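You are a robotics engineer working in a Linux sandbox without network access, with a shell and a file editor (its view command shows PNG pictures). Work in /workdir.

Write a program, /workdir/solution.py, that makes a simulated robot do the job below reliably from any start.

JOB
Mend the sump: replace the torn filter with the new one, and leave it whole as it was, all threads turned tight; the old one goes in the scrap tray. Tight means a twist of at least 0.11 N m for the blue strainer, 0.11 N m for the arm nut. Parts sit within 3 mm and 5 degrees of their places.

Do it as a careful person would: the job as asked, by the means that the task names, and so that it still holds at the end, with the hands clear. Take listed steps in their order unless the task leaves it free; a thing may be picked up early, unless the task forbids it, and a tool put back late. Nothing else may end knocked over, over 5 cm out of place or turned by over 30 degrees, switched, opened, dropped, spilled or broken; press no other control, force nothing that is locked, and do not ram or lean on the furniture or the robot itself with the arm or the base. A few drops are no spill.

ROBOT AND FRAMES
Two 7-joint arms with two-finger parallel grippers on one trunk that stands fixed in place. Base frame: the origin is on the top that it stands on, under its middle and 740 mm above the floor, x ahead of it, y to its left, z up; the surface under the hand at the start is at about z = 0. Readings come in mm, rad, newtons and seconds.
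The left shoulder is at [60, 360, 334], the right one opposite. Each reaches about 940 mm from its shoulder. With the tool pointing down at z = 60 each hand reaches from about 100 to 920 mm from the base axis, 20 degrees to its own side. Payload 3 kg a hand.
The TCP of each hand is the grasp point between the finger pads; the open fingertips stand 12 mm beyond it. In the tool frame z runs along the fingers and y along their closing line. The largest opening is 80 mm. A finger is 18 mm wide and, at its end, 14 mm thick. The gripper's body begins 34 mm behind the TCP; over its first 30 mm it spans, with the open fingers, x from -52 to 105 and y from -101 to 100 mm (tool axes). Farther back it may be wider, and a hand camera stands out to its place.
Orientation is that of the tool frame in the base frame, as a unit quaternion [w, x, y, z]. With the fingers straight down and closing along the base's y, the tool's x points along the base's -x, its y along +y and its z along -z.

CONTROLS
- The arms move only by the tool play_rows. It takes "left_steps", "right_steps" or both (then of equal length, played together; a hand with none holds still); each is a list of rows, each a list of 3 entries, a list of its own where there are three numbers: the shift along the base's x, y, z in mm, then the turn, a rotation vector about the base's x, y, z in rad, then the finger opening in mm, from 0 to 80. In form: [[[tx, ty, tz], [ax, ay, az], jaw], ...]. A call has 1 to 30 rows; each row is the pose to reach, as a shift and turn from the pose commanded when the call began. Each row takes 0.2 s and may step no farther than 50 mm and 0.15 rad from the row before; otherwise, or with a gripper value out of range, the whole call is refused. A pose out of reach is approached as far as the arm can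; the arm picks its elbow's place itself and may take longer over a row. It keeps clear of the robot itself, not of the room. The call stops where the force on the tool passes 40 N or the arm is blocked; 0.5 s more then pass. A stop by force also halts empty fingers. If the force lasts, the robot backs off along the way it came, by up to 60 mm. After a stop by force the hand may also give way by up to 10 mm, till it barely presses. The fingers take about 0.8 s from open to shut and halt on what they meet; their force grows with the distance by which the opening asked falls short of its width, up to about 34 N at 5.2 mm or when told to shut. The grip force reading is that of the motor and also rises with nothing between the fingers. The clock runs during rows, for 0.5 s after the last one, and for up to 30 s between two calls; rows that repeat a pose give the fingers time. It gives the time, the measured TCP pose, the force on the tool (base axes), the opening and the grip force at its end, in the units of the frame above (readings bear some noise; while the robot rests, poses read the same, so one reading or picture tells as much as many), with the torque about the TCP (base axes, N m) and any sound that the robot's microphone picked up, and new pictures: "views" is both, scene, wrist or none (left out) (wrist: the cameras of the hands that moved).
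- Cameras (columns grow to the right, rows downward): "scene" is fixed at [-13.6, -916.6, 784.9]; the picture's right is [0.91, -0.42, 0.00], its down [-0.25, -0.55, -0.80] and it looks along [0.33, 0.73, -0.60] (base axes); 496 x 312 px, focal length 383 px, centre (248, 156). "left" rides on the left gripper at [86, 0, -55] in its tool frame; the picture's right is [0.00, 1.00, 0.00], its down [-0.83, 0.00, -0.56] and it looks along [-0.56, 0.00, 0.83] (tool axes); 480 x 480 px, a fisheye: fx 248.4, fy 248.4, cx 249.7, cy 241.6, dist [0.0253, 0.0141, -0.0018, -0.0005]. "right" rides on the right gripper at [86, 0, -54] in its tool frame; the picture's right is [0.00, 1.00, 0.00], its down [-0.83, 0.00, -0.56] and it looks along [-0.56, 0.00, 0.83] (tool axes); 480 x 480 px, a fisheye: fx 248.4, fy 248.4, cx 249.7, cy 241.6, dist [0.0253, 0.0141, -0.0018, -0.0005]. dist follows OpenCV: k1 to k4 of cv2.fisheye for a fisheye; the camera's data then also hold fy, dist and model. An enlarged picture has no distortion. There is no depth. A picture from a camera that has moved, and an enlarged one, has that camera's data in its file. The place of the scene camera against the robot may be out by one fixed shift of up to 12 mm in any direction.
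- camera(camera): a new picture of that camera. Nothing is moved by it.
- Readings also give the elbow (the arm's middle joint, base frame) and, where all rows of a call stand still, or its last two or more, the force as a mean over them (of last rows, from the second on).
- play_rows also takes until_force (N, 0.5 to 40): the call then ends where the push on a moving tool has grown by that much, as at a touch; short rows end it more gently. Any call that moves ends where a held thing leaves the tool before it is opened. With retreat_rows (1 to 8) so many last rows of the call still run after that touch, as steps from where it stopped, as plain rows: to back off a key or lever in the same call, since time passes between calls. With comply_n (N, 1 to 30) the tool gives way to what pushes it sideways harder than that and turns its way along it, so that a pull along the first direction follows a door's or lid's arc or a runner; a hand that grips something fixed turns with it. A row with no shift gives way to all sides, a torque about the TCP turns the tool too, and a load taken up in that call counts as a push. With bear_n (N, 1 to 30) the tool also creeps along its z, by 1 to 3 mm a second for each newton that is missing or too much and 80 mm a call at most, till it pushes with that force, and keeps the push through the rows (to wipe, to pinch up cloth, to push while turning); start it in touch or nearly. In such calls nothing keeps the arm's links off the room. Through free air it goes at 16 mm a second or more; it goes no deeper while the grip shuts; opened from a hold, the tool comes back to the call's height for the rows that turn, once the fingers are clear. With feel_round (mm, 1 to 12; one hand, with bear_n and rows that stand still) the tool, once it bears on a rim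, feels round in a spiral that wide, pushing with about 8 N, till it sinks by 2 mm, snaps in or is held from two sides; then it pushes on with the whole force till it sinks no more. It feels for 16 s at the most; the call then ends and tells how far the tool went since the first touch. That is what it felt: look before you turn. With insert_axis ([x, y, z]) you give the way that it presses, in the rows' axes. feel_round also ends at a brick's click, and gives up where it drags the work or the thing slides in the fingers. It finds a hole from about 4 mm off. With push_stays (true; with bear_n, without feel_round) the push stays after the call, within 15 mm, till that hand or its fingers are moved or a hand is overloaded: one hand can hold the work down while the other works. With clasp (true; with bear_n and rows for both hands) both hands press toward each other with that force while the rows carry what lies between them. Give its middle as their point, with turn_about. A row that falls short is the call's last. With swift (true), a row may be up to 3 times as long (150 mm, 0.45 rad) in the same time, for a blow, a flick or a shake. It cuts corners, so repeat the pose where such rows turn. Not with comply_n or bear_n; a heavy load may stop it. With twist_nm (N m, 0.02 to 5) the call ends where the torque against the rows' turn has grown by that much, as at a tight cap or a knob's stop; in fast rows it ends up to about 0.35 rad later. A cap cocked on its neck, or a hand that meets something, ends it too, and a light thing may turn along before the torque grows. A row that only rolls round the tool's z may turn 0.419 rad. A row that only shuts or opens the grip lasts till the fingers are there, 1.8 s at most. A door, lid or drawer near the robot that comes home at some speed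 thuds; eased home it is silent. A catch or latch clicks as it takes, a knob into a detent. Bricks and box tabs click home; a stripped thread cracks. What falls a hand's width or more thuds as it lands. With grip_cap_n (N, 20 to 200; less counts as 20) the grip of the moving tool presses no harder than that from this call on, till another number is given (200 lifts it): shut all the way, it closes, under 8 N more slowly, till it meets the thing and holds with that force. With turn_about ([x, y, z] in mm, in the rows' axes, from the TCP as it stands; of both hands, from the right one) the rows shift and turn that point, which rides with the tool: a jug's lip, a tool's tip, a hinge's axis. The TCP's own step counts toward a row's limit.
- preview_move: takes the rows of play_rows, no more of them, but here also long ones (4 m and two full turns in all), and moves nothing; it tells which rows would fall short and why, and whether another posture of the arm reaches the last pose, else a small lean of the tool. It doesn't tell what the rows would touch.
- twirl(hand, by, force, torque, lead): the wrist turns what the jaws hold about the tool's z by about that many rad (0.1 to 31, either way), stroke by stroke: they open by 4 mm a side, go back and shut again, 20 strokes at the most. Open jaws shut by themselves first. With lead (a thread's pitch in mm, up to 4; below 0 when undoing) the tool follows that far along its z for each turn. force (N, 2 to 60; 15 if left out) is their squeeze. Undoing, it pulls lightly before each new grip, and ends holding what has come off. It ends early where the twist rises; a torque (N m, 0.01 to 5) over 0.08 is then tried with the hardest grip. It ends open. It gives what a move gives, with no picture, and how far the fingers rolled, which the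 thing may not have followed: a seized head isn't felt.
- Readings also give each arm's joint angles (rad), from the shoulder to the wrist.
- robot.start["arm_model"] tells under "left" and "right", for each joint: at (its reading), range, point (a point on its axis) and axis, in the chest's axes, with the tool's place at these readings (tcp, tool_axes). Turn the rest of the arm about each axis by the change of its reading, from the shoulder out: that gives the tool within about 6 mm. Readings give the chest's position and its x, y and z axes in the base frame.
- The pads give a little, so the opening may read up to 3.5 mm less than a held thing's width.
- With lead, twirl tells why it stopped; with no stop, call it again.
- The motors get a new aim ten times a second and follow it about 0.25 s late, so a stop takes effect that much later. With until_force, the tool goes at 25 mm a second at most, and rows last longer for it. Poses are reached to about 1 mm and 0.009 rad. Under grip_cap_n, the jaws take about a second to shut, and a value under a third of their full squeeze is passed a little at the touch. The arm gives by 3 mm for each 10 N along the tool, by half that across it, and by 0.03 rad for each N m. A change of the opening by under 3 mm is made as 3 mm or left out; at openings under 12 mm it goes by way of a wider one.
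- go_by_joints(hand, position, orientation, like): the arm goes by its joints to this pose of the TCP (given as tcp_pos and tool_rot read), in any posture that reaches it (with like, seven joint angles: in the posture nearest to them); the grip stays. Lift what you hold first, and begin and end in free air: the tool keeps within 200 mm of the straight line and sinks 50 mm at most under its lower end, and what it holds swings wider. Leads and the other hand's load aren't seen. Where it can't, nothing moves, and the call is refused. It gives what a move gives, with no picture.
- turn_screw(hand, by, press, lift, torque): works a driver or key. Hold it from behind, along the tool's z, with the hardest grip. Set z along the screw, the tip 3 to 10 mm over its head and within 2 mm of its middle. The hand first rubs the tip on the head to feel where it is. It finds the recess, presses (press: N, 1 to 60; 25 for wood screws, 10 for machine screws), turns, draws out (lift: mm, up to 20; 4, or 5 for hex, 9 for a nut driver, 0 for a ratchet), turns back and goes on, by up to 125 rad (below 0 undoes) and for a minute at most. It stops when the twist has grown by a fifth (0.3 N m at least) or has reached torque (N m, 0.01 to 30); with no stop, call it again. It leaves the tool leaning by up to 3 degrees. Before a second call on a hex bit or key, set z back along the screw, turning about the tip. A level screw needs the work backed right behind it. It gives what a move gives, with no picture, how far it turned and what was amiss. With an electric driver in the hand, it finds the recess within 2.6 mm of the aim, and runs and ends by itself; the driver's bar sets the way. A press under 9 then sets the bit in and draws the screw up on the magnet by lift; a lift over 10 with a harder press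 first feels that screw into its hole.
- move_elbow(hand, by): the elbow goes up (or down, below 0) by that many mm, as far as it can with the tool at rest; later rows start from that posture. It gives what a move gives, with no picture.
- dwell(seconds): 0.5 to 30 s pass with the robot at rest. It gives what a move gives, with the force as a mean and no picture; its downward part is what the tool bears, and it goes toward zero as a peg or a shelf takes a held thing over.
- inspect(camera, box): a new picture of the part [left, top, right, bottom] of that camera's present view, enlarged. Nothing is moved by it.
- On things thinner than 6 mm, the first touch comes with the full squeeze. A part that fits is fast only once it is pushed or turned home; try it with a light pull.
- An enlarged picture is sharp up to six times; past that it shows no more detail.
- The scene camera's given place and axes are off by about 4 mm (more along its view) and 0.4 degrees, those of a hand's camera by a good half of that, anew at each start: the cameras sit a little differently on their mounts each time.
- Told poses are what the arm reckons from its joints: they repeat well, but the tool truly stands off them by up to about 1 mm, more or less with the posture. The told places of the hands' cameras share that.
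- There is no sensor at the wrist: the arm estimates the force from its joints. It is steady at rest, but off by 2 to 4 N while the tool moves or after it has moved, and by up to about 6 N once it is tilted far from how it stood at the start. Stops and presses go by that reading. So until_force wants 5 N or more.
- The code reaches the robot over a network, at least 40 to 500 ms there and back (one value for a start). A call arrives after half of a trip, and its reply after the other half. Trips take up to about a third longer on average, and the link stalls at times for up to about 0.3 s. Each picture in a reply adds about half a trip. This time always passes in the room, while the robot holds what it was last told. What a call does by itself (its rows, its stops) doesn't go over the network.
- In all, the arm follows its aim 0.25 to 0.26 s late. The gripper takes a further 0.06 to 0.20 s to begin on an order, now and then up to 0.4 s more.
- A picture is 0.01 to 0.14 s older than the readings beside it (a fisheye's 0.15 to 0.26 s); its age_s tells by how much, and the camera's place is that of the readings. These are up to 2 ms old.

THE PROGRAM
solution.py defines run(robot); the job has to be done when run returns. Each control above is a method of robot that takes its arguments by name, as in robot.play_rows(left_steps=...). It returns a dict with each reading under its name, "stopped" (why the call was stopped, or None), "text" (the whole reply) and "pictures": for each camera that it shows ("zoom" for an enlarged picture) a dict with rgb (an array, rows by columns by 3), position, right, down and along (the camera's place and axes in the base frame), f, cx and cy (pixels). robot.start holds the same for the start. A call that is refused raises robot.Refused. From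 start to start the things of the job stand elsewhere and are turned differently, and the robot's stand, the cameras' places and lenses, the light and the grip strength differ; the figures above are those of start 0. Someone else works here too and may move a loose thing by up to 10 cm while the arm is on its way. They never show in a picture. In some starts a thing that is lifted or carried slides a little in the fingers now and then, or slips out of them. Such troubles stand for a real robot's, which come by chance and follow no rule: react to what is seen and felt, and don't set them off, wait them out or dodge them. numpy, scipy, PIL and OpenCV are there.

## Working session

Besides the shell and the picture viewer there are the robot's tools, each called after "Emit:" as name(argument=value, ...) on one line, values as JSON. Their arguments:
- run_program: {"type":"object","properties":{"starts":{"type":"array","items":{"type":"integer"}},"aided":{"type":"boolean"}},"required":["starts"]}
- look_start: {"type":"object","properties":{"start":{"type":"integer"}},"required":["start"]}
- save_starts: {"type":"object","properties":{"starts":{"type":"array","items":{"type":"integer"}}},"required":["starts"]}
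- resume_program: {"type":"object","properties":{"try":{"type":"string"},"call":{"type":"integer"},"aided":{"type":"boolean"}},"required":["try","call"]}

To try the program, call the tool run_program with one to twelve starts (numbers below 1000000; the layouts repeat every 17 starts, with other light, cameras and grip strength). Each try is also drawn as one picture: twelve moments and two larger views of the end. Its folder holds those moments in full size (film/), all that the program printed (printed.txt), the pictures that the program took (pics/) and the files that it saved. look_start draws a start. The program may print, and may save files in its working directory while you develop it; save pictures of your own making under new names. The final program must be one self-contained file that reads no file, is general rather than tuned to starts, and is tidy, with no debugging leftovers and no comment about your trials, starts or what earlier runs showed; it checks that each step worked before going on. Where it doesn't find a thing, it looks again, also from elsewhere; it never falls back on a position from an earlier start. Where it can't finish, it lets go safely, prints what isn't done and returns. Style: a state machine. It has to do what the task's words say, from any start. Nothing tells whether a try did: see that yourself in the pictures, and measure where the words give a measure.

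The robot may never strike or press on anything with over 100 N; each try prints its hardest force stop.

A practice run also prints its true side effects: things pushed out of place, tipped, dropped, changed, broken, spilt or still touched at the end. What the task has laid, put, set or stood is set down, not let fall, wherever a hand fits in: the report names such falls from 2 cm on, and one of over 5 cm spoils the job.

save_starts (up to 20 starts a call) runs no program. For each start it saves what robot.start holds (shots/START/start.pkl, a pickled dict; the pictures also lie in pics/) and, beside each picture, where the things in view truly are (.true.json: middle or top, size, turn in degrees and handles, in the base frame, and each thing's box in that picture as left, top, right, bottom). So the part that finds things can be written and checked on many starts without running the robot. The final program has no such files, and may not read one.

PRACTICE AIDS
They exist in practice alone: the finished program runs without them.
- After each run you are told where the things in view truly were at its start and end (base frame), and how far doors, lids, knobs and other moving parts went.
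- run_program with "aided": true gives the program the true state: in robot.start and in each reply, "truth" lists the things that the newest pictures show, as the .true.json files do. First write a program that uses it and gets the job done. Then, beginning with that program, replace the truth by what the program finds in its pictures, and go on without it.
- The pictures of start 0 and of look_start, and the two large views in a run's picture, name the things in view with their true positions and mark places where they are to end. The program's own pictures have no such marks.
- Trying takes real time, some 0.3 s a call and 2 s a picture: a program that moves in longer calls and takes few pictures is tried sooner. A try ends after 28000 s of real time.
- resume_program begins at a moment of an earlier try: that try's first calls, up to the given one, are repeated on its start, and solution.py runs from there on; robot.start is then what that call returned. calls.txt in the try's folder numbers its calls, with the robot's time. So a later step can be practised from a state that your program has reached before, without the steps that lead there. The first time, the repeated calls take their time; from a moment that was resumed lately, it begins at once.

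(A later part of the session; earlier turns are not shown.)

```bash
cd /workdir && cat src/d_arm.py src/e_bench.py
```

```text
# ---------------------------------------------------------------------------------------------
# Moving
# ---------------------------------------------------------------------------------------------

class Trouble(Exception):
    """A step didn't work out; it may be tried again."""


class NoWay(Trouble):
    """A hand can't get to where it is wanted; it hasn't moved."""


HAND_BODY = cloud([block(-28, 28, -101, 101, -100, -34), block(-52, -28, -18, 18, -74, -36),
                   block(66, 106, -18, 18, -76, -35), cylinder(50, -250, -100)], 12)
WRIST_BODY = cloud([cylinder(54, -56, 132)], 14)     # its z points to the side where it bulges


@lru_cache
def hand_points(opening):
    """Points of the hand in the tool's frame, for clearance tests."""
    return np.r_[HAND_BODY, cloud(finger_solids(opening), 10)]


class Arm:
    """One arm: its readings, the pose it was last told, and what it holds."""

    def __init__(self, robot, side, rest_bearing):
        self.robot, self.side, self.rest_bearing = robot, side, rest_bearing
        self.mirror = 1 if side == "left" else -1
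        self.shoulder = np.add(robot.start["arm_model"][side]["point"][0],
                               robot.start["chest position"])
        self.note(robot.start)
        self.aim, self.jaw = self.tool, 80.0
        self.resting = False                    # out of the other arm's way
        self.mount = np.eye(4)                  # the camera's true place against the told one
        self.white = white_of(robot.start["pictures"][side])
        self.sump = None                        # the sump's pose as this arm measures it
        self.held, self.grip = None, None

    def note(self, reply):
        w, x, y, z = reply[f"{self.side}_tool_rot"]
        self.tool = pose(reply[f"{self.side}_tcp_pos"], Rotation.from_quat([x, y, z, w]).as_rotvec())
        self.opening = reply[f"{self.side}_opening"]
        self.joints = reply[f"{self.side}_joint angles"]
        self.twist = reply[f"{self.side}_wrist_torque"][2]

    # -- what is easy for it

    def bearing(self, point):
        """The point's direction from the shoulder in degrees, and its level distance."""
        x, y = point[:2] - self.shoulder[:2]
        return math.degrees(math.atan2(y, x)), math.hypot(x, y)

    def at_bearing(self, degrees, distance, z):
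        angle = math.radians(degrees)
        return np.array([self.shoulder[0] + distance * math.cos(angle),
                         self.shoulder[1] + distance * math.sin(angle), z])

    def aloft(self, bearing, distance=420):
        """A tool pose high over everything."""
        return tool_pose(self.at_bearing(bearing, distance, 450), bearing)

    def easy_yaw(self, point):
        """The tool's yaw there at which the last joint is in the middle of its range."""
        return self.bearing(point)[0] - 45 * self.mirror

    def roll(self, tool):
        return wrapped(yaw_of(tool) - self.easy_yaw(tool[:3, 3]))

    def wrist(self, tool):
        """The pose of the wrist's housing, which lies off the tool's axis toward the shoulder."""
        along = tool[:3, 2]
        flange = tool[:3, 3] - 207 * along
        outward = (flange - self.shoulder) * [1, 1, 0]
        outward = outward - (outward @ along) * along
        outward /= np.linalg.norm(outward)
        inner = self.mirror * np.cross(along, outward)
        return np.r_[np.c_[along, outward, inner, flange - 88 * outward], [[0, 0, 0, 1]]]

    def occupied(self, tool, points):
        """These points of the tool's frame and those of the wrist, in the base frame."""
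        return np.r_[apply(tool, points), apply(self.wrist(tool), WRIST_BODY)]

    def strain(self, tool):
        """Zero for an easy pose; one where a joint comes to its end or the other arm is met."""
        flange = tool[:3, 3] - 207 * tool[:3, 2] - self.shoulder
        stretch = np.linalg.norm(self.wrist(tool)[:3, 3] - self.shoulder)
        across = -2 * self.shoulder[:2] * [0, 1]
        passing = np.clip(across @ flange[:2] / (flange[:2] @ flange[:2]), 0, 1) * flange[:2] - across
        roll, lean = abs(self.roll(tool)), 180 - lean_of(tool)
        return max((265 - stretch) / 85, (stretch - 630) / 75, (roll - 95) / 60,
                   (260 - np.linalg.norm(passing)) / 75, 0.0) + roll / 2000 + lean / 500

    def is_twisted(self):
        """Whether the elbow has drifted far to one side."""
        return abs(self.joints[2]) > 0.9

    def in_reach(self, poses):
        """Whether the robot itself finds that it can go through these poses."""
        rows = self.rows_for(poses)[::-math.ceil(len(poses) / 30)][::-1]
        return "every row is in reach" in self.robot.preview_move(**{f"{self.side}_steps": rows})["text"]

    # -- rows

    def rows_for(self, poses):
        rows, before = [], np.zeros(3)
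        for there in poses:
            turn = turn_of(there @ inverse(self.aim))
            if np.linalg.norm(turn - before) > math.pi:
                turn = turn * (1 - math.tau / np.linalg.norm(turn))
            rows.append([(there[:3, 3] - self.aim[:3, 3]).tolist(), turn.tolist(), float(self.jaw)])
            before = turn
        return rows

    def play(self, poses, **options):
        """Go through these poses, one a row. Returns why the arm stopped early, or None."""
        while poses:
            now, poses = poses[:30], poses[30:]
            reply = self.robot.play_rows(**{f"{self.side}_steps": self.rows_for(now)}, **options)
            self.note(reply)
            stopped = reply["stopped"] or ("out of reach" if "out of reach" in reply["text"] else None)
            self.aim = self.tool if stopped else now[-1]
            if self.held and (self.is_empty() or "left the tool" in (stopped or "")):
                self.after_slip()
            if stopped:
                return stopped
        return None

    def is_empty(self):
        return self.opening < 0.65 * self.grip.width

    def after_slip(self):
        """Let the thing that slipped come to rest; it is lost unless the fingers have caught it."""
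        thing = self.held
        self.note(self.robot.dwell(seconds=2))
        if self.is_empty():
            thing.lose(self.carried(), fell=True)
            self.held = None
        raise Trouble(f"the {thing.name} slipped in the {self.side} hand")

    def between(self, start, end, share, round_base):
        """A pose on the way; the wrist turns the way that its last joint allows."""
        first, last = self.bearing(start[:3, 3]), self.bearing(end[:3, 3])
        swing = self.roll(end) - self.roll(start) + last[0] - first[0]
        point = start[:3, 3] + share * (end[:3, 3] - start[:3, 3])
        if round_base:
            point = self.at_bearing(*np.add(first, share * np.subtract(last, first)), point[2])
        rest = turn_of(flat(0, 0, 0, -swing) @ end @ inverse(start))
        there = flat(0, 0, 0, share * swing) @ pose(turn=share * rest) @ start
        there[:3, 3] = point
        return there

    def path(self, start, end, step=42.0, round_base=False):
        """The rows from start to end, with a gentle beginning and ending."""
        marks = [self.between(start, end, k / 8, round_base) for k in range(9)]
        count = math.ceil(8 * max(max(np.linalg.norm(b[:3, 3] - a[:3, 3]) / step,
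                                      angle_between(a, b) / 8) for a, b in zip(marks, marks[1:])))
        lengths = np.r_[0.5, np.ones(count - 1), 0.5] if count > 1 else np.ones(1)
        return [self.between(start, end, share, round_base)
                for share in np.cumsum(lengths) / lengths.sum()]

    # -- moves

    def follow(self, poses):
        """Move through free air, and come to rest."""
        stopped = self.play(poses + poses[-1:])
        if stopped:
            raise Trouble(f"the {self.side} arm stopped on its way: {stopped}")

    def move(self, target, step=42.0):
        self.follow(self.path(self.aim, target, step))

    def swing(self, bearing):
        """Go from one pose aloft to another by the joints, and end with the elbow up."""
        target = self.aloft(bearing)
        x, y, z, w = Rotation.from_matrix(target[:3, :3]).as_quat().tolist()
        posture = [-self.mirror * math.radians(bearing), -0.5, 0.0, 2.2, 0.0, 1.4, 0.0]
        reply = self.robot.go_by_joints(hand=self.side, position=target[:3, 3].tolist(),
                                        orientation=[w, x, y, z], like=posture)
        self.note(reply)
        self.aim = self.tool if reply["stopped"] else target
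        if reply["stopped"]:
            raise Trouble(f"the {self.side} arm stopped on its way: {reply['stopped']}")

    def settle(self, target):
        """Go to a pose close by, and take out what is left of the level error and the lean."""
        if not np.allclose(self.aim, target, atol=1e-3):
            self.move(target, 20)
        for _ in range(2):
            shift = (target[:3, 3] - self.tool[:3, 3]) * [1, 1, 0]
            turn = turn_of(target @ inverse(self.tool))
            if np.linalg.norm(shift) < 0.65 and np.linalg.norm(turn) < 0.008:
                break
            corrected = pose(turn=0.7 * turn) @ self.aim
            corrected[:3, 3] = self.aim[:3, 3] + 0.6 * shift
            self.follow([corrected])
            self.aim = target

    def feel(self, height, force=7.0, slow=16):
        """Go up or down to this height, the last of it slowly. Returns whether a touch stopped it."""
        start, way = self.aim, height - self.aim[2, 3]
        left = np.r_[np.arange(0, min(abs(way) + 0.01, slow), 2), np.arange(slow, abs(way), 5)]
        stopped = self.play([lifted(start, way - math.copysign(rest, way)) for rest in left[::-1]],
                            until_force=force)
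        if stopped:
            self.aim = lifted(start, self.tool[2, 3] - start[2, 3])
        return stopped is not None

    def spin(self, degrees):
        """Roll the tool briskly about its own axis, anticlockwise from above."""
        start, count = self.aim, math.ceil(abs(degrees) / 22)
        stopped = self.play([start @ flat(0, 0, 0, -degrees * (k + 1) / count) for k in range(count)])
        if stopped:
            raise Trouble(f"the {self.side} wrist stopped turning: {stopped}")

    def screw(self, degrees, axis, pitch, step=8.4, **options):
        """Follow a thread about an upright axis, by step degrees a row. Returns the degrees turned."""
        start, count = self.aim, math.ceil(abs(degrees) / step)

        def turned(angle):
            return about(axis, flat(0, 0, pitch * angle / 360, angle)) @ start

        if self.play([turned(degrees * (k + 1) / count) for k in range(count)], **options):
            measured = degrees / 2 + wrapped(yaw_of(self.tool) - yaw_of(start) - degrees / 2)
            degrees = float(np.clip(measured, *sorted((0, degrees))))
            self.aim = turned(degrees)
        return degrees

    # -- fingers and camera

    def open(self, opening):
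        self.held, self.jaw = None, min(opening, 80)
        self.play([self.aim])

    def shut_on(self, thing, grip):
        self.jaw = 0
        self.play([self.aim] * 2)
        if not grip.width - 4 < self.opening < (77 if grip.askew else grip.width + 5):
            raise Trouble(f"the fingers didn't get hold of the {thing.name}")
        self.held, self.grip = thing, grip

    def carried(self):
        """The held thing's pose."""
        return self.tool @ self.grip.pose

    def load(self):
        """(shape, pose) of what is held."""
        return [(self.held.shape, self.carried())] if self.held else []

    def body(self):
        """Points of the hand, and of what it holds, in the tool's frame."""
        hand = hand_points(round(max(self.opening, self.jaw)))
        return np.r_[hand, apply(self.grip.pose, self.held.cloud)] if self.held else hand

    def photograph(self):
        picture = self.robot.camera(camera=self.side)["pictures"][self.side]
        return View(picture, self)


# ---------------------------------------------------------------------------------------------
# The bench: what stands where, where there is room, and how to get there
# ---------------------------------------------------------------------------------------------

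CELL = 2.5
GRID = np.stack(np.meshgrid(np.arange(-150, 900, CELL), np.arange(-950, 950, CELL), indexing="ij"), -1)
UNKNOWN_HEIGHT = 285.0      # taken for all that is neither bare table nor a thing of the job
SLOPES = (None, 4.0, 1.6)   # at which that is taken to rise, like the leaflet, where a hand must get near
LOOSE_HEIGHT = 58.0         # a loose thing may have been moved to anywhere
CLEARANCE = 15.0
CEILING = 520.0
POLE_RADIUS, COLUMN_RADIUS = 55.0, 88.0     # of the robot's middle post and of each arm's foot
MIDDLE = np.array([400.0, 0.0, 0.0])


def cells(points):
    index = np.round((points[..., :2] - GRID[0, 0]) / CELL).astype(int)
    return tuple(np.clip(index[..., k], 0, GRID.shape[k] - 1) for k in (0, 1))


def widened(image, margin):
    size = 2 * round(margin / CELL) + 1
    return cv2.dilate(image.astype(np.float32), cv2.getStructuringElement(cv2.MORPH_ELLIPSE, (size, size)))


def disc(centre, radius):
    return np.linalg.norm(GRID - centre[:2], axis=-1) < radius


def relief(placed):
    """How high these (shape, pose) pairs stand on each cell."""
    heights = np.zeros(GRID.shape[:2], np.float32)
    solids = [apply(where, solid.corners) for shape, where in placed for solid in shape.solids]
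    for corners in sorted(solids, key=lambda corners: corners[:, 2].max()):
        outline = cv2.convexHull(np.c_[cells(corners)[::-1]].astype(np.int32))
        cv2.fillConvexPoly(heights, outline, corners[:, 2].max())
    return heights


@dataclass
class Stance:
    """An arm's way of holding a thing at some place, and how awkward it is."""
    arm: Arm
    grip: Grip
    tool: np.ndarray = None
    cost: float = math.inf


class Bench:
    def __init__(self, things, arms):
        self.things = things
        self.bare = np.zeros(GRID.shape[:2], bool)
        columns = [(0, POLE_RADIUS)] + [(arm.shoulder[:2], COLUMN_RADIUS) for arm in arms]
        self.off_robot = np.min([np.linalg.norm(GRID - axis, axis=-1) - radius for axis, radius in columns], 0)
        self.wall = 0.0         # the x at which the table ends
        self.barred = []        # (arm, tool pose) that the robot has found out of its reach
        self.slope, self.corner = None, None    # one of SLOPES, and the point round which it holds

    def placed(self, *without):
        """(shape, pose) of all other things whose place is known."""
        return [(thing.shape, thing.pose) for thing in self.things.values()
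                if thing.pose is not None and thing not in without]

    def in_sump(self):
        return [thing for thing in self.things.values() if thing.seated or thing.name == "sump"]

    def loose(self):
        return [thing for thing in self.things.values()
                if thing.pose is not None and thing not in self.in_sump()]

    def note_table(self, view):
        """Mark the table that this view shows to be bare."""
        green = cv2.erode(view.colours["green"] * view.usable, np.ones((3, 3)))
        pixels = view.project(np.dstack([GRID, np.zeros(GRID.shape[:2])]))
        self.bare |= (view.read(green, pixels) > 0.99) & disc(view.eye, 2.2 * view.eye[2])
        self.wall = GRID[self.bare.sum(1) > 20, 0, 0].max(initial=0.0)

    def is_table(self, point, radius):
        return self.bare[disc(point, radius)].any()

    def heights(self, *without, margin=4):
        """How high things stand on each cell, with a margin round them."""
        known = widened(relief(self.placed()), 20) > 0
        self.bare |= known
        unknown = cv2.morphologyEx((~self.bare).astype(np.float32), cv2.MORPH_OPEN, np.ones((9, 9)))
        tall = widened(unknown, 15) * ~known * UNKNOWN_HEIGHT
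        if self.slope:
            rising = self.slope * CELL * ndimage.distance_transform_edt(unknown)
            tall = np.where(disc(self.corner, 170), np.minimum(tall, rising), tall)
        return np.maximum(tall, widened(relief(self.placed(*without)), margin))

    def lies_free(self, thing):
        """Whether the thing's place is known, and clear of the other things."""
        if thing.pose is None:
            return False
        inward = thing.middle - thing.cloud
        inward /= 1 + np.linalg.norm(inward, axis=1, keepdims=True)
        core = apply(thing.pose, thing.cloud + 5 * inward)
        return (core[:, 2] - relief(self.placed(thing))[cells(core)]).min() > -2

    def leeway(self, points):
        """How much nearer these points may come to the robot's columns and to the wall."""
        return min(self.off_robot[cells(points)].min(), self.wall - 5 - points[:, 0].max())

    def headroom(self, points, heights, least_leeway=0.0):
        """How far the nearest of these points is above what stands under it."""
        if self.leeway(points) < least_leeway:
            return -math.inf
        return (points[:, 2] - heights[cells(points)]).min()

    def is_barred(self, arm, tool):
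        return any(arm is who and gap(tool, there) < 40 and angle_between(tool, there) < 17
                   for who, there in self.barred)

    def stance(self, arm, thing, grip, where, heights, in_sump=False):
        """The arm's easiest tool pose that holds the thing at where with this grip."""
        tool, yaws = where @ inverse(grip.pose), [0]
        if in_sump and not grip.for_sump:
            return Stance(arm, grip)
        if in_sump and thing.seat_yaws:
            yaws = thing.seat_yaws[:1]
        elif thing.spins(where):
            yaws = arm.easy_yaw(where[:3, 3]) - yaw_of(tool) + np.arange(-120, 121, 15)
        tools = [about(where[:3, 3], flat(0, 0, 0, yaw)) @ tool for yaw in yaws]
        costs = [max(arm.strain(tool), arm.strain(lifted(tool, 100))) for tool in tools]
        hand = hand_points(grip.opening)
        for k in np.argsort(costs):
            if (costs[k] < 1.1 and self.headroom(arm.occupied(tools[k], hand), heights) > 1
                    and not self.is_barred(arm, tools[k])):
                return Stance(arm, grip, tools[k], costs[k])
        return Stance(arm, grip)

    def spot(self, thing, rest, stances, near, kept_free=()):
        """A free place on the table for the thing to rest so, at which all these arms can hold it."""
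        heights = widened(self.heights(thing), 12)
        taken = (heights > 0) | (self.off_robot < 40)
        for centre in kept_free:
            taken |= disc(centre, 45)
        room = ndimage.distance_transform_edt(~taken) * CELL
        points = GRID[::8, ::8][room[::8, ::8] > 25]
        points = points[[all(180 < s.arm.bearing(point)[1] < 800 for s in stances) for point in points]]
        cramped = np.maximum(160 - self.off_robot[cells(points)], 0)
        distant = np.linalg.norm(points - near[:2], axis=1)
        options = []
        for yaw in (0,) if thing.spins(rest) else range(0, 360, 15):
            footprint = apply(flat(0, 0, 0, yaw) @ rest, thing.cloud)[:, :2]
            margins = room[cells(points[:, None] + footprint)].min(1)
            costs = distant / 2500 + cramped / 300 + np.maximum(48 - margins, 0) / 100
            options += [(cost, *point, yaw) for cost, point, margin in zip(costs, points, margins)
                        if margin > 12]
        best, best_cost = None, 1.3
        for cost, x, y, yaw in sorted(options):
            if cost >= best_cost - 0.1:
                break
            where = flat(x, y, 0, yaw) @ rest
            cost += sum(self.stance(s.arm, thing, s.grip, where, heights).cost for s in stances)
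            if cost < best_cost:
                best, best_cost = where, cost
        if best is None:
            raise Trouble(f"there is no room for the {thing.name}")
        return best

    def routes(self, arm, target):
        """Ways over all things to target, or to as little above it as is clear; the best first."""
        heights, body = np.maximum(self.heights(margin=14), LOOSE_HEIGHT), arm.body()
        least_leeway = min(self.leeway(arm.occupied(arm.aim, body)) - 3, 0)

        def clear_height(tool):
            return tool[2, 3] + CLEARANCE - self.headroom(arm.occupied(tool, body), heights, least_leeway)

        def inward(tool):
            way = (MIDDLE - tool[:3, 3]) * [1, 1, 0]
            return pose(way * min(1, 130 / (np.linalg.norm(way) + 1e-6))) @ tool

        def raised(tool, level):
            return lifted(tool, max(level - tool[2, 3], 0))

        def legs(stops, step, round_base):
            """Rows through the stops, with a halt at each, so that no corner is cut."""
            return [tool for a, b in zip(stops, stops[1:]) if not np.allclose(a, b, atol=1e-3)
                    for tool in arm.path(a, b, step, round_base) + [b]]

        start, routes = arm.aim, []
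        end = raised(target, min(clear_height(target), CEILING))
        for stops in ([start, end], [start, inward(end), end], [start, inward(start), end],
                      [start, inward(start), inward(end), end]):
            for round_base in (False, True):
                needs = [(clear_height(tool), tool[2, 3]) for tool in legs(stops, 14, round_base)]
                level = max([clear for clear, z in needs if clear > z + 1], default=0.0)
                if level < CEILING:
                    way = legs([start, *(raised(stop, level) for stop in stops), end], 42, round_base)
                    routes.append((len(way) + 60 * max(map(arm.strain, way + [end])), way or [end]))
        return [way for _, way in sorted(routes, key=lambda route: route[0])]
```

```bash
cd /workdir && cat src/f_scout.py src/h_job.py
```

```text
# ---------------------------------------------------------------------------------------------
# Getting about and finding things
# ---------------------------------------------------------------------------------------------

def quality_needed(distance):
    """How well a fit must do to be taken for a thing, this far from where the thing is expected."""
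    return 0.9 if distance < 6 else 1.28 if distance < 130 else 1.42


def perches(views, thing, others, near, tries=360, count=30):
    """Poses round near, however askew, in which the thing lies on the others and looks as the views do."""
    fields, heights = [edge_field(view, others) for view in views], relief(others)
    steps = np.arange(-132, 133, 6.0)
    places = np.stack(np.meshgrid(near[0] + steps, near[1] + steps), -1).reshape(-1, 2)
    random, found = np.random.default_rng(), []
    for k in range(tries):
        askew = flat(0, 0, 0, random.uniform(0, 360)) @ pose(turn=random.normal(0, 0.3, 3))
        turned = thing.resting(askew @ thing.rests[k % len(thing.rests)])
        body = apply(turned, random.permutation(thing.cloud)[:100])
        levels = (heights[cells(places[:, None] + body[:, :2])] - body[:, 2]).max(1)
        shifts = np.concatenate([np.c_[places, np.maximum(levels - sunk, 0)] for sunk in (2, 16)])
        scores = sum(edge_scores(view, field, thing.shape, turned, shifts)
                     for view, field in zip(views, fields))
        found.append((scores.max(), pose(shifts[np.argmax(scores)]) @ turned))
    return [where for _, where in sorted(found, key=lambda entry: -entry[0])[:count]]


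def find_askew(views, thing, others, near, guesses):
    """The pose, any way up, that explains most in the views, and the share of its edges that show."""
    def fit(start):
        where, share, _ = fit_edges(views, thing.shape, start, others, ANY_WAY, reaches=FROM_AFAR[3:])
        share *= not is_belied(views, thing, where)
        count = sum(len(shown_edges(view, thing.shape, where, others)[0]) for view in views)
        return (share - 0.4) * math.sqrt(count), where, share

    fits = sorted(map(fit, guesses + perches(views, thing, others, near)), key=lambda entry: -entry[0])[:4]
    fits += [fit(where @ flip) for _, where, _ in fits for flip in thing.flips()]
    _, where, share = max(fits, key=lambda entry: entry[0])
    return where @ thing.flips()[1] if thing.reversible and lean_of(where) > 90 else where, share


class Scout:
    def __init__(self, robot):
        self.robot = robot
        self.things = make_things()
        self.sump, self.tray = self.things["sump"], self.things["scrap tray"]
        self.arms = [Arm(robot, "right", -115), Arm(robot, "left", 30)]
        self.bench = Bench(self.things, self.arms)

    # -- getting about

    def go(self, arm, target, then=None):
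        """Take the tool to target or to just above it, from where it must be able to go on to then."""
        for way in self.bench.routes(arm, target)[:4]:
            if arm.in_reach(way + ([] if then is None else arm.path(way[-1], then))):
                arm.follow(way)
                return
        self.bench.barred.append((arm, target if then is None else then))
        raise NoWay(f"there is no clear way for the {arm.side} hand")

    def straighten(self, arm):
        """Bring the hand aloft in front of its shoulder, with the elbow up."""
        if not arm.resting:
            self.go(arm, arm.aloft(0))
        if arm.is_twisted():
            self.bench.barred = [entry for entry in self.bench.barred if entry[0] is not arm]
        if arm.resting or arm.is_twisted():
            arm.resting = False
            arm.swing(0)

    def retire(self, arm):
        if not arm.resting:
            self.straighten(arm)
            arm.swing(arm.rest_bearing)
            arm.resting = True

    def travel(self, arm, target, then=None):
        """Like go, with the other arm out of the way."""
        for other in self.arms:
            if other is not arm:
                self.retire(other)
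        if arm.resting or (arm.is_twisted() and not arm.held and gap(arm.aim, target) > 60):
            self.straighten(arm)
        self.go(arm, target, then)

    def visit(self, arm, tool):
        """Take the empty hand to a viewpoint. Returns whether there is a way to it."""
        if self.bench.is_barred(arm, tool):
            return False
        try:
            self.travel(arm, tool)
        except NoWay:
            return False
        return True

    def viewpoint(self, arm, point, roll, z):
        """A tool pose over the point, or as near to it as is easy for the arm."""
        bearing, distance = arm.bearing(point)
        bearing = arm.mirror * max(arm.mirror * bearing, -67)       # keeps the wrist off the middle post
        point = arm.at_bearing(bearing, np.clip(distance, 350, 660), z)
        return tool_pose(point, arm.easy_yaw(point) + roll * arm.mirror)

    def lookouts(self, arm):
        """High poses from which the hand's camera overlooks the table."""
        places = ((0, 360, 0), (-50, 430, -90), (-25, 520, -180), (35, 420, 35), (-65, 520, -65))
        return [tool_pose(arm.at_bearing(arm.mirror * bearing, distance, 380), arm.mirror * yaw)
                for bearing, distance, yaw in places]

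    def handiest(self, point):
        """The arm that looks at this point most easily; one that is out already goes first."""
        def cost(arm):
            tool = self.viewpoint(arm, point, 0, 230)
            return arm.strain(tool) + np.linalg.norm(tool[:2, 3] - point[:2]) / 100 + 0.5 * arm.resting

        return min(self.arms, key=cost)

    # -- the sump

    def sump_with_parts(self, *without):
        parts = [thing for thing in self.bench.in_sump() if thing not in (self.sump, *without)]
        return joined([(self.sump.shape, np.eye(4))] + [(part.shape, part.in_sump()) for part in parts])

    def note_sump(self, where):
        self.sump.pose = where
        for thing in self.things.values():
            if thing.seated:
                thing.pose = where @ thing.in_sump()

    def fit_sump(self, views, start, load=(), **options):
        """Fit the sump with the parts that are fast in it; the spray arm is free to turn."""
        spray_arm = self.things["spray arm"]
        fixed = [thing for thing in self.bench.in_sump() if thing is not spray_arm]
        others = self.bench.placed(*fixed) + list(load)
        return fit_edges(views, self.sump_with_parts(spray_arm), start, others, **options)

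    def measure_sump(self, arm):
        """Look at the sump from all round, to learn its pose and how this arm's camera sits."""
        views, fits, guess = [], [], self.sump.pose
        for roll in (90, 30, -30, -90):
            self.travel(arm, self.viewpoint(arm, guess[:3, 3], roll, 230))
            views.append(arm.photograph())
        for start in (guess, guess @ flat(0, 0, 0, 180)):
            self.note_sump(start)
            fits.append(self.fit_sump(views, start, mount=arm.mount, reaches=FROM_AFAR))
        where, share, mount = max(fits, key=lambda fit: fit[1])
        if share < 0.68:
            self.sump.pose = None
            raise Trouble("the sump doesn't look as it should")
        arm.sump, arm.mount = where, mount
        self.note_sump(where)
        for view in views:
            view.remount(mount)
            self.study(view, arm)

    # -- loose things

    def in_tray(self, where, thing):
        if self.tray.pose is None:
            return False
        x, y, _ = apply(inverse(self.tray.pose) @ where, thing.middle)
        return abs(x) < 60 and abs(y) < 50

    def locate(self, view, thing, near, span, load=(), any_way_up=False):
        """Search the table within span of near for the thing. Returns whether it was found."""
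        before = thing.last if thing.pose is None else thing.pose
        search = Search([view], thing, self.bench.placed(thing) + list(load), self.tray.shape)
        rests = thing.rests if any_way_up or thing.fell else [thing.rest_near(before)]
        fits = [fit for rest in rests for fit in search.on_table(near, span, rest)]
        if thing.pose is not None:
            fits += [search.judge(thing.pose), search.judge(thing.pose, reaches=FROM_AFAR)]
        found = []
        for quality, where in fits:
            distance = math.inf if before is None else gap(where, before)
            if thing.fell:
                distance = max(distance, 10)
            elif before is not None and abs(lean_of(where) - lean_of(before)) > 20:
                quality, distance = quality - 0.15, max(distance, 10)
            if quality > quality_needed(distance) and self.bench.is_table(where[:3, 3], thing.radius + 15):
                turned = 0 if before is None else angle_between(thing.motion(before, where), np.eye(4))
                found.append((quality - turned / 3600, where))
        if found:
            where = max(found, key=lambda fit: fit[0])[1]
            level = TRAY_FLOOR * (thing is not self.tray and self.in_tray(where, thing))
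            thing.pose, thing.perched = lifted(where, level - thing.shape.bottom(where)), False
        return bool(found)

    def confirm(self, view, thing):
        """Whether the view shows the thing where it is thought to be. A perched one's pose is bettered."""
        where, share, _ = fit_edges([view], thing.shape, thing.pose, self.bench.placed(thing), NEARLY_THERE,
                                    reaches=(6, 5, 4, 3, 2.5))
        if share < 0.5 or gap(where, thing.pose) > 5 or is_belied([view], thing, where):
            return False
        if thing.perched:
            thing.pose = where
        return True

    def study(self, view, arm):
        """Note what the view shows of bare table, of missing things and of things that were moved."""
        self.bench.note_table(view)
        if self.sump.pose is None:
            whole = Thing("whole sump", self.sump_with_parts(), "any")
            if self.locate(view, whole, view.eye, 600):
                self.note_sump(whole.pose)
        for thing in list(self.things.values())[::-1]:
            if thing is self.sump or thing is arm.held or thing.seated:
                continue
            if thing.pose is not None:
                if is_gone(view, thing, view.hidden_by(self.bench.placed(thing) + arm.load())):
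                    self.locate(view, thing, thing.pose[:3, 3], 130, arm.load())
            elif thing.last is None or not self.locate(view, thing, thing.last[:3, 3], 250, arm.load()):
                self.locate(view, thing, view.eye, 600, arm.load())

    def look(self, arm):
        view = arm.photograph()
        self.study(view, arm)
        return view

    def is_located(self, thing):
        return self.bench.lies_free(thing) if thing.fell else thing.pose is not None

    def examine(self, thing, near, least_share=0.68):
        """Look round near from up to three sides. Returns whether it is then known how the thing lies."""
        arm, views = self.handiest(near[:3, 3]), []
        for roll in (0, 90, -90):
            if not self.is_located(thing) and self.visit(arm, self.viewpoint(arm, near[:3, 3], roll, 250)):
                views.append(self.look(arm))
        if self.is_located(thing) or not (thing.fell and views):
            return self.is_located(thing)
        seat = self.sump.pose @ lifted(thing.seat, thing.thread)
        guesses = [seat] if thing.pose is None else [seat, thing.pose]
        where, share = find_askew(views, thing, self.bench.placed(thing), near[:3, 3], guesses)
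        if share < least_share:
            thing.pose = None
            return False
        turned = angle_between(thing.motion(seat, where), np.eye(4))
        x, y, z = apply(where, thing.middle) - apply(seat, thing.middle)
        thing.seated = math.hypot(x, y) < 3 and -thing.thread - 5 < z < 5 and turned < 6
        thing.pose, thing.perched = where, not thing.seated
        thing.undone = np.clip(thing.thread + z, 0, thing.thread)
        self.note_sump(self.sump.pose)
        return True

    def find(self, thing):
        """Look for the thing where it was last, then from high over the table, then on other things."""
        if thing.last is not None and self.examine(thing, thing.last):
            return
        for arm in self.arms:
            for lookout in self.lookouts(arm):
                if self.visit(arm, lookout):
                    self.look(arm)
                if thing.pose is not None and self.examine(thing, thing.pose):
                    return
        hosts = [other.pose for other in self.things.values() if other.pose is not None and other.radius > 70]
        if not (thing.fell and any(self.examine(thing, near, 0.56) for near in [thing.last] + hosts[::-1])):
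            raise Trouble(f"the {thing.name} is nowhere to be seen")

    def sight(self, arm, thing):
        """Find a loose thing anew from close by; it may have been moved."""
        view = self.look(arm)
        if thing.perched:
            found = self.confirm(view, thing)
        else:
            found = (self.locate(view, thing, thing.pose[:3, 3], 160, arm.load(), any_way_up=True)
                     and self.is_located(thing))
        if not found:
            thing.lose(thing.pose, fell=thing is not self.tray)
            raise Trouble(f"the {thing.name} isn't where it was")
        thing.fell = False


# ---------------------------------------------------------------------------------------------
# The job
# ---------------------------------------------------------------------------------------------

class State(Enum):
    SURVEY = "look the bench over"
    FIND = "find the {}"
    TAKE_OFF = "take the {} off the sump"
    SET_RIGHT = "set the {} upright on the table"
    TURN_OVER = "turn the {} over"
    SCRAP = "put the {} in the scrap tray"
    PUT_IN = "put the {} in its place"
    CHECK = "check the work"
    RECOVER = "free the hands"
    DONE = "rest"


ORDER = ("torn filter", "filter", "steel screen", "blue strainer", "spray arm", "arm nut")
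MOST_VISITS = {State.FIND: 6, State.CHECK: 4, State.RECOVER: 60}    # to one state with one thing
USUAL_VISITS = 15


class Job(Fitter):
    def __init__(self, robot):
        super().__init__(robot)
        self.parts = [self.things[name] for name in ORDER]
        self.checked = False

    def next_state(self):
        """What is to be done next, as things stand, and with which thing."""
        if not self.kept_free:
            return State.SURVEY, None
        for thing in (self.tray, *self.parts):
            if thing.pose is None:
                return State.FIND, thing
        torn, *_, spray_arm, nut = self.parts
        torn.fitted = self.in_tray(torn.pose, torn) and not torn.perched
        to_do = [part for part in self.parts if not part.fitted]
        if not to_do:
            return State.DONE if self.checked else State.CHECK, None
        self.checked, due = False, to_do[0]
        scrap = due is torn
        covering = [part for part in self.parts[self.parts.index(due) + 1:] if part.seated]
        perched = [part for part in self.parts if part.perched]
        if perched:
            overhead = [spray_arm] if spray_arm.seated and not nut.seated else []
            due = max(perched + overhead, key=lambda part: apply(part.pose, part.middle)[2])
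            if due.seated:
                return State.TAKE_OFF, due
        elif covering and (due.seated or not scrap):
            return State.TAKE_OFF, covering[-1]
        if not (due.round or due.is_upright()):
            return State.TURN_OVER, due
        if due.perched or not due.is_upright():
            return State.SET_RIGHT, due
        return State.SCRAP if scrap else State.PUT_IN, due

    def survey(self, _):
        if not self.bench.bare.any():
            for arm in self.arms:
                self.study(View(self.robot.start["pictures"][arm.side], arm), arm)
        for arm, lookout in zip(self.arms, (0, 1)):
            if arm.sump is None:
                self.travel(arm, self.lookouts(arm)[lookout])
                self.look(arm)
                if self.sump.pose is None:
                    self.find(self.sump)
                self.measure_sump(arm)
        for thing in (self.tray, self.things["filter"]):
            if thing.pose is None:
                self.find(thing)
        both = [Stance(arm, thing.grips[0]) for arm in self.arms]
        self.kept_free = [self.bench.spot(thing, thing.rests[0], both, self.sump.pose[:3, 3])[:3, 3]]

    def clear_away(self, thing):
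        self.put_aside(self.fetch(thing))

    def turn_over(self, thing):
        giver = self.fetch(thing)
        taker, = (arm for arm in self.arms if arm is not giver)
        self.pass_over(giver, taker)
        self.put_aside(taker)

    def scrap(self, thing):
        arm = self.fetch(thing, lifted(self.tray.pose, TRAY_FLOOR))
        for _ in range(3):
            where = lifted(self.tray.pose, TRAY_FLOOR)
            tool = self.bench.stance(arm, thing, arm.grip, where, self.bench.heights()).tool
            if tool is None:
                break
            self.travel(arm, lifted(tool, 110), tool)
            self.sight(arm, self.tray)
            if gap(self.tray.pose, where) < 15:
                self.set_down(arm, lifted(self.tray.pose, TRAY_FLOOR))
                return
        raise Trouble(f"the {arm.side} hand doesn't get to the scrap tray")

    def put_in(self, thing):
        arm = self.fetch(thing, self.sump.pose @ thing.seat, in_sump=True)
        self.insert(arm)
        if thing.pitch:
            self.screw_in(arm)
        thing.seated, thing.fell = True, False
        self.note_sump(self.sump.pose)
        self.withdraw(arm)
        self.travel(arm, lifted(arm.aim, 30))
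        if not self.confirm(self.look(arm), thing):
            thing.lose(thing.pose, fell=True)
            raise Trouble(f"the {thing.name} hasn't stayed in its seat")
        thing.fitted = True

    def check(self, _):
        """See that the torn filter lies in the tray and the outer parts sit, and clear the hands away."""
        arm, torn = self.handiest(self.tray.pose[:3, 3]), self.parts[0]
        self.travel(arm, self.viewpoint(arm, self.tray.pose[:3, 3], 0, 200))
        self.sight(arm, self.tray)
        self.sight(arm, torn)
        arm, views = self.handiest(self.sump.pose[:3, 3]), []
        for roll in (60, -60):
            self.travel(arm, self.viewpoint(arm, self.sump.pose[:3, 3], roll, 230))
            views.append(self.look(arm))
        for part in self.parts[2:]:
            part.fitted = any(self.confirm(view, part) for view in views)
        for arm in sorted(self.arms, key=lambda arm: arm.resting):
            self.straighten(arm)
        self.checked = True

    def recover(self, _):
        """Let go of what stands on something, set down what is carried, and lift the hands clear."""
        self.bench.slope = None
        for arm in self.arms:
            carried, low = arm.held if arm.held and arm.held.pose is None else None, arm.aim[2, 3] < 200
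            if carried and not (low and arm.feel(arm.aim[2, 3] + 25, force=20)):
                self.put_aside(arm)
            elif low:
                if carried:
                    carried.lose(arm.carried(), fell=True)
                self.withdraw(arm)

    def work(self, state, thing):
        """Do the work of this state. Returns the next state and its thing."""
        steps = {State.SURVEY: self.survey, State.FIND: self.find, State.TAKE_OFF: self.clear_away,
                 State.SET_RIGHT: self.clear_away, State.TURN_OVER: self.turn_over, State.SCRAP: self.scrap,
                 State.PUT_IN: self.put_in, State.CHECK: self.check, State.RECOVER: self.recover}
        try:
            steps[state](thing)
        except (Trouble, self.robot.Refused) as trouble:
            print(f"Trouble: {trouble}.")
            return State.RECOVER, None
        return self.next_state()

    def give_up(self, state, thing):
        print(f"Giving up: can't {state.value.format(thing and thing.name)}.")
        for arm in self.arms:
            try:
                if arm.held and arm.held.pose is None:
                    arm.feel(0)
                if arm.held:
                    self.withdraw(arm)
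                self.retire(arm)
            except (Trouble, self.robot.Refused) as trouble:
                print(f"Trouble: {trouble}.")
        print("Not in place:", ", ".join(part.name for part in self.parts if not part.fitted) or "nothing")


def run(robot):
    job, visits = Job(robot), Counter()
    state, thing = job.next_state()
    while state is not State.DONE:
        visits[state, thing] += 1
        if visits[state, thing] > MOST_VISITS.get(state, USUAL_VISITS):
            job.give_up(state, thing)
            return
        state, thing = job.work(state, thing)
    print("The sump is mended.")
```

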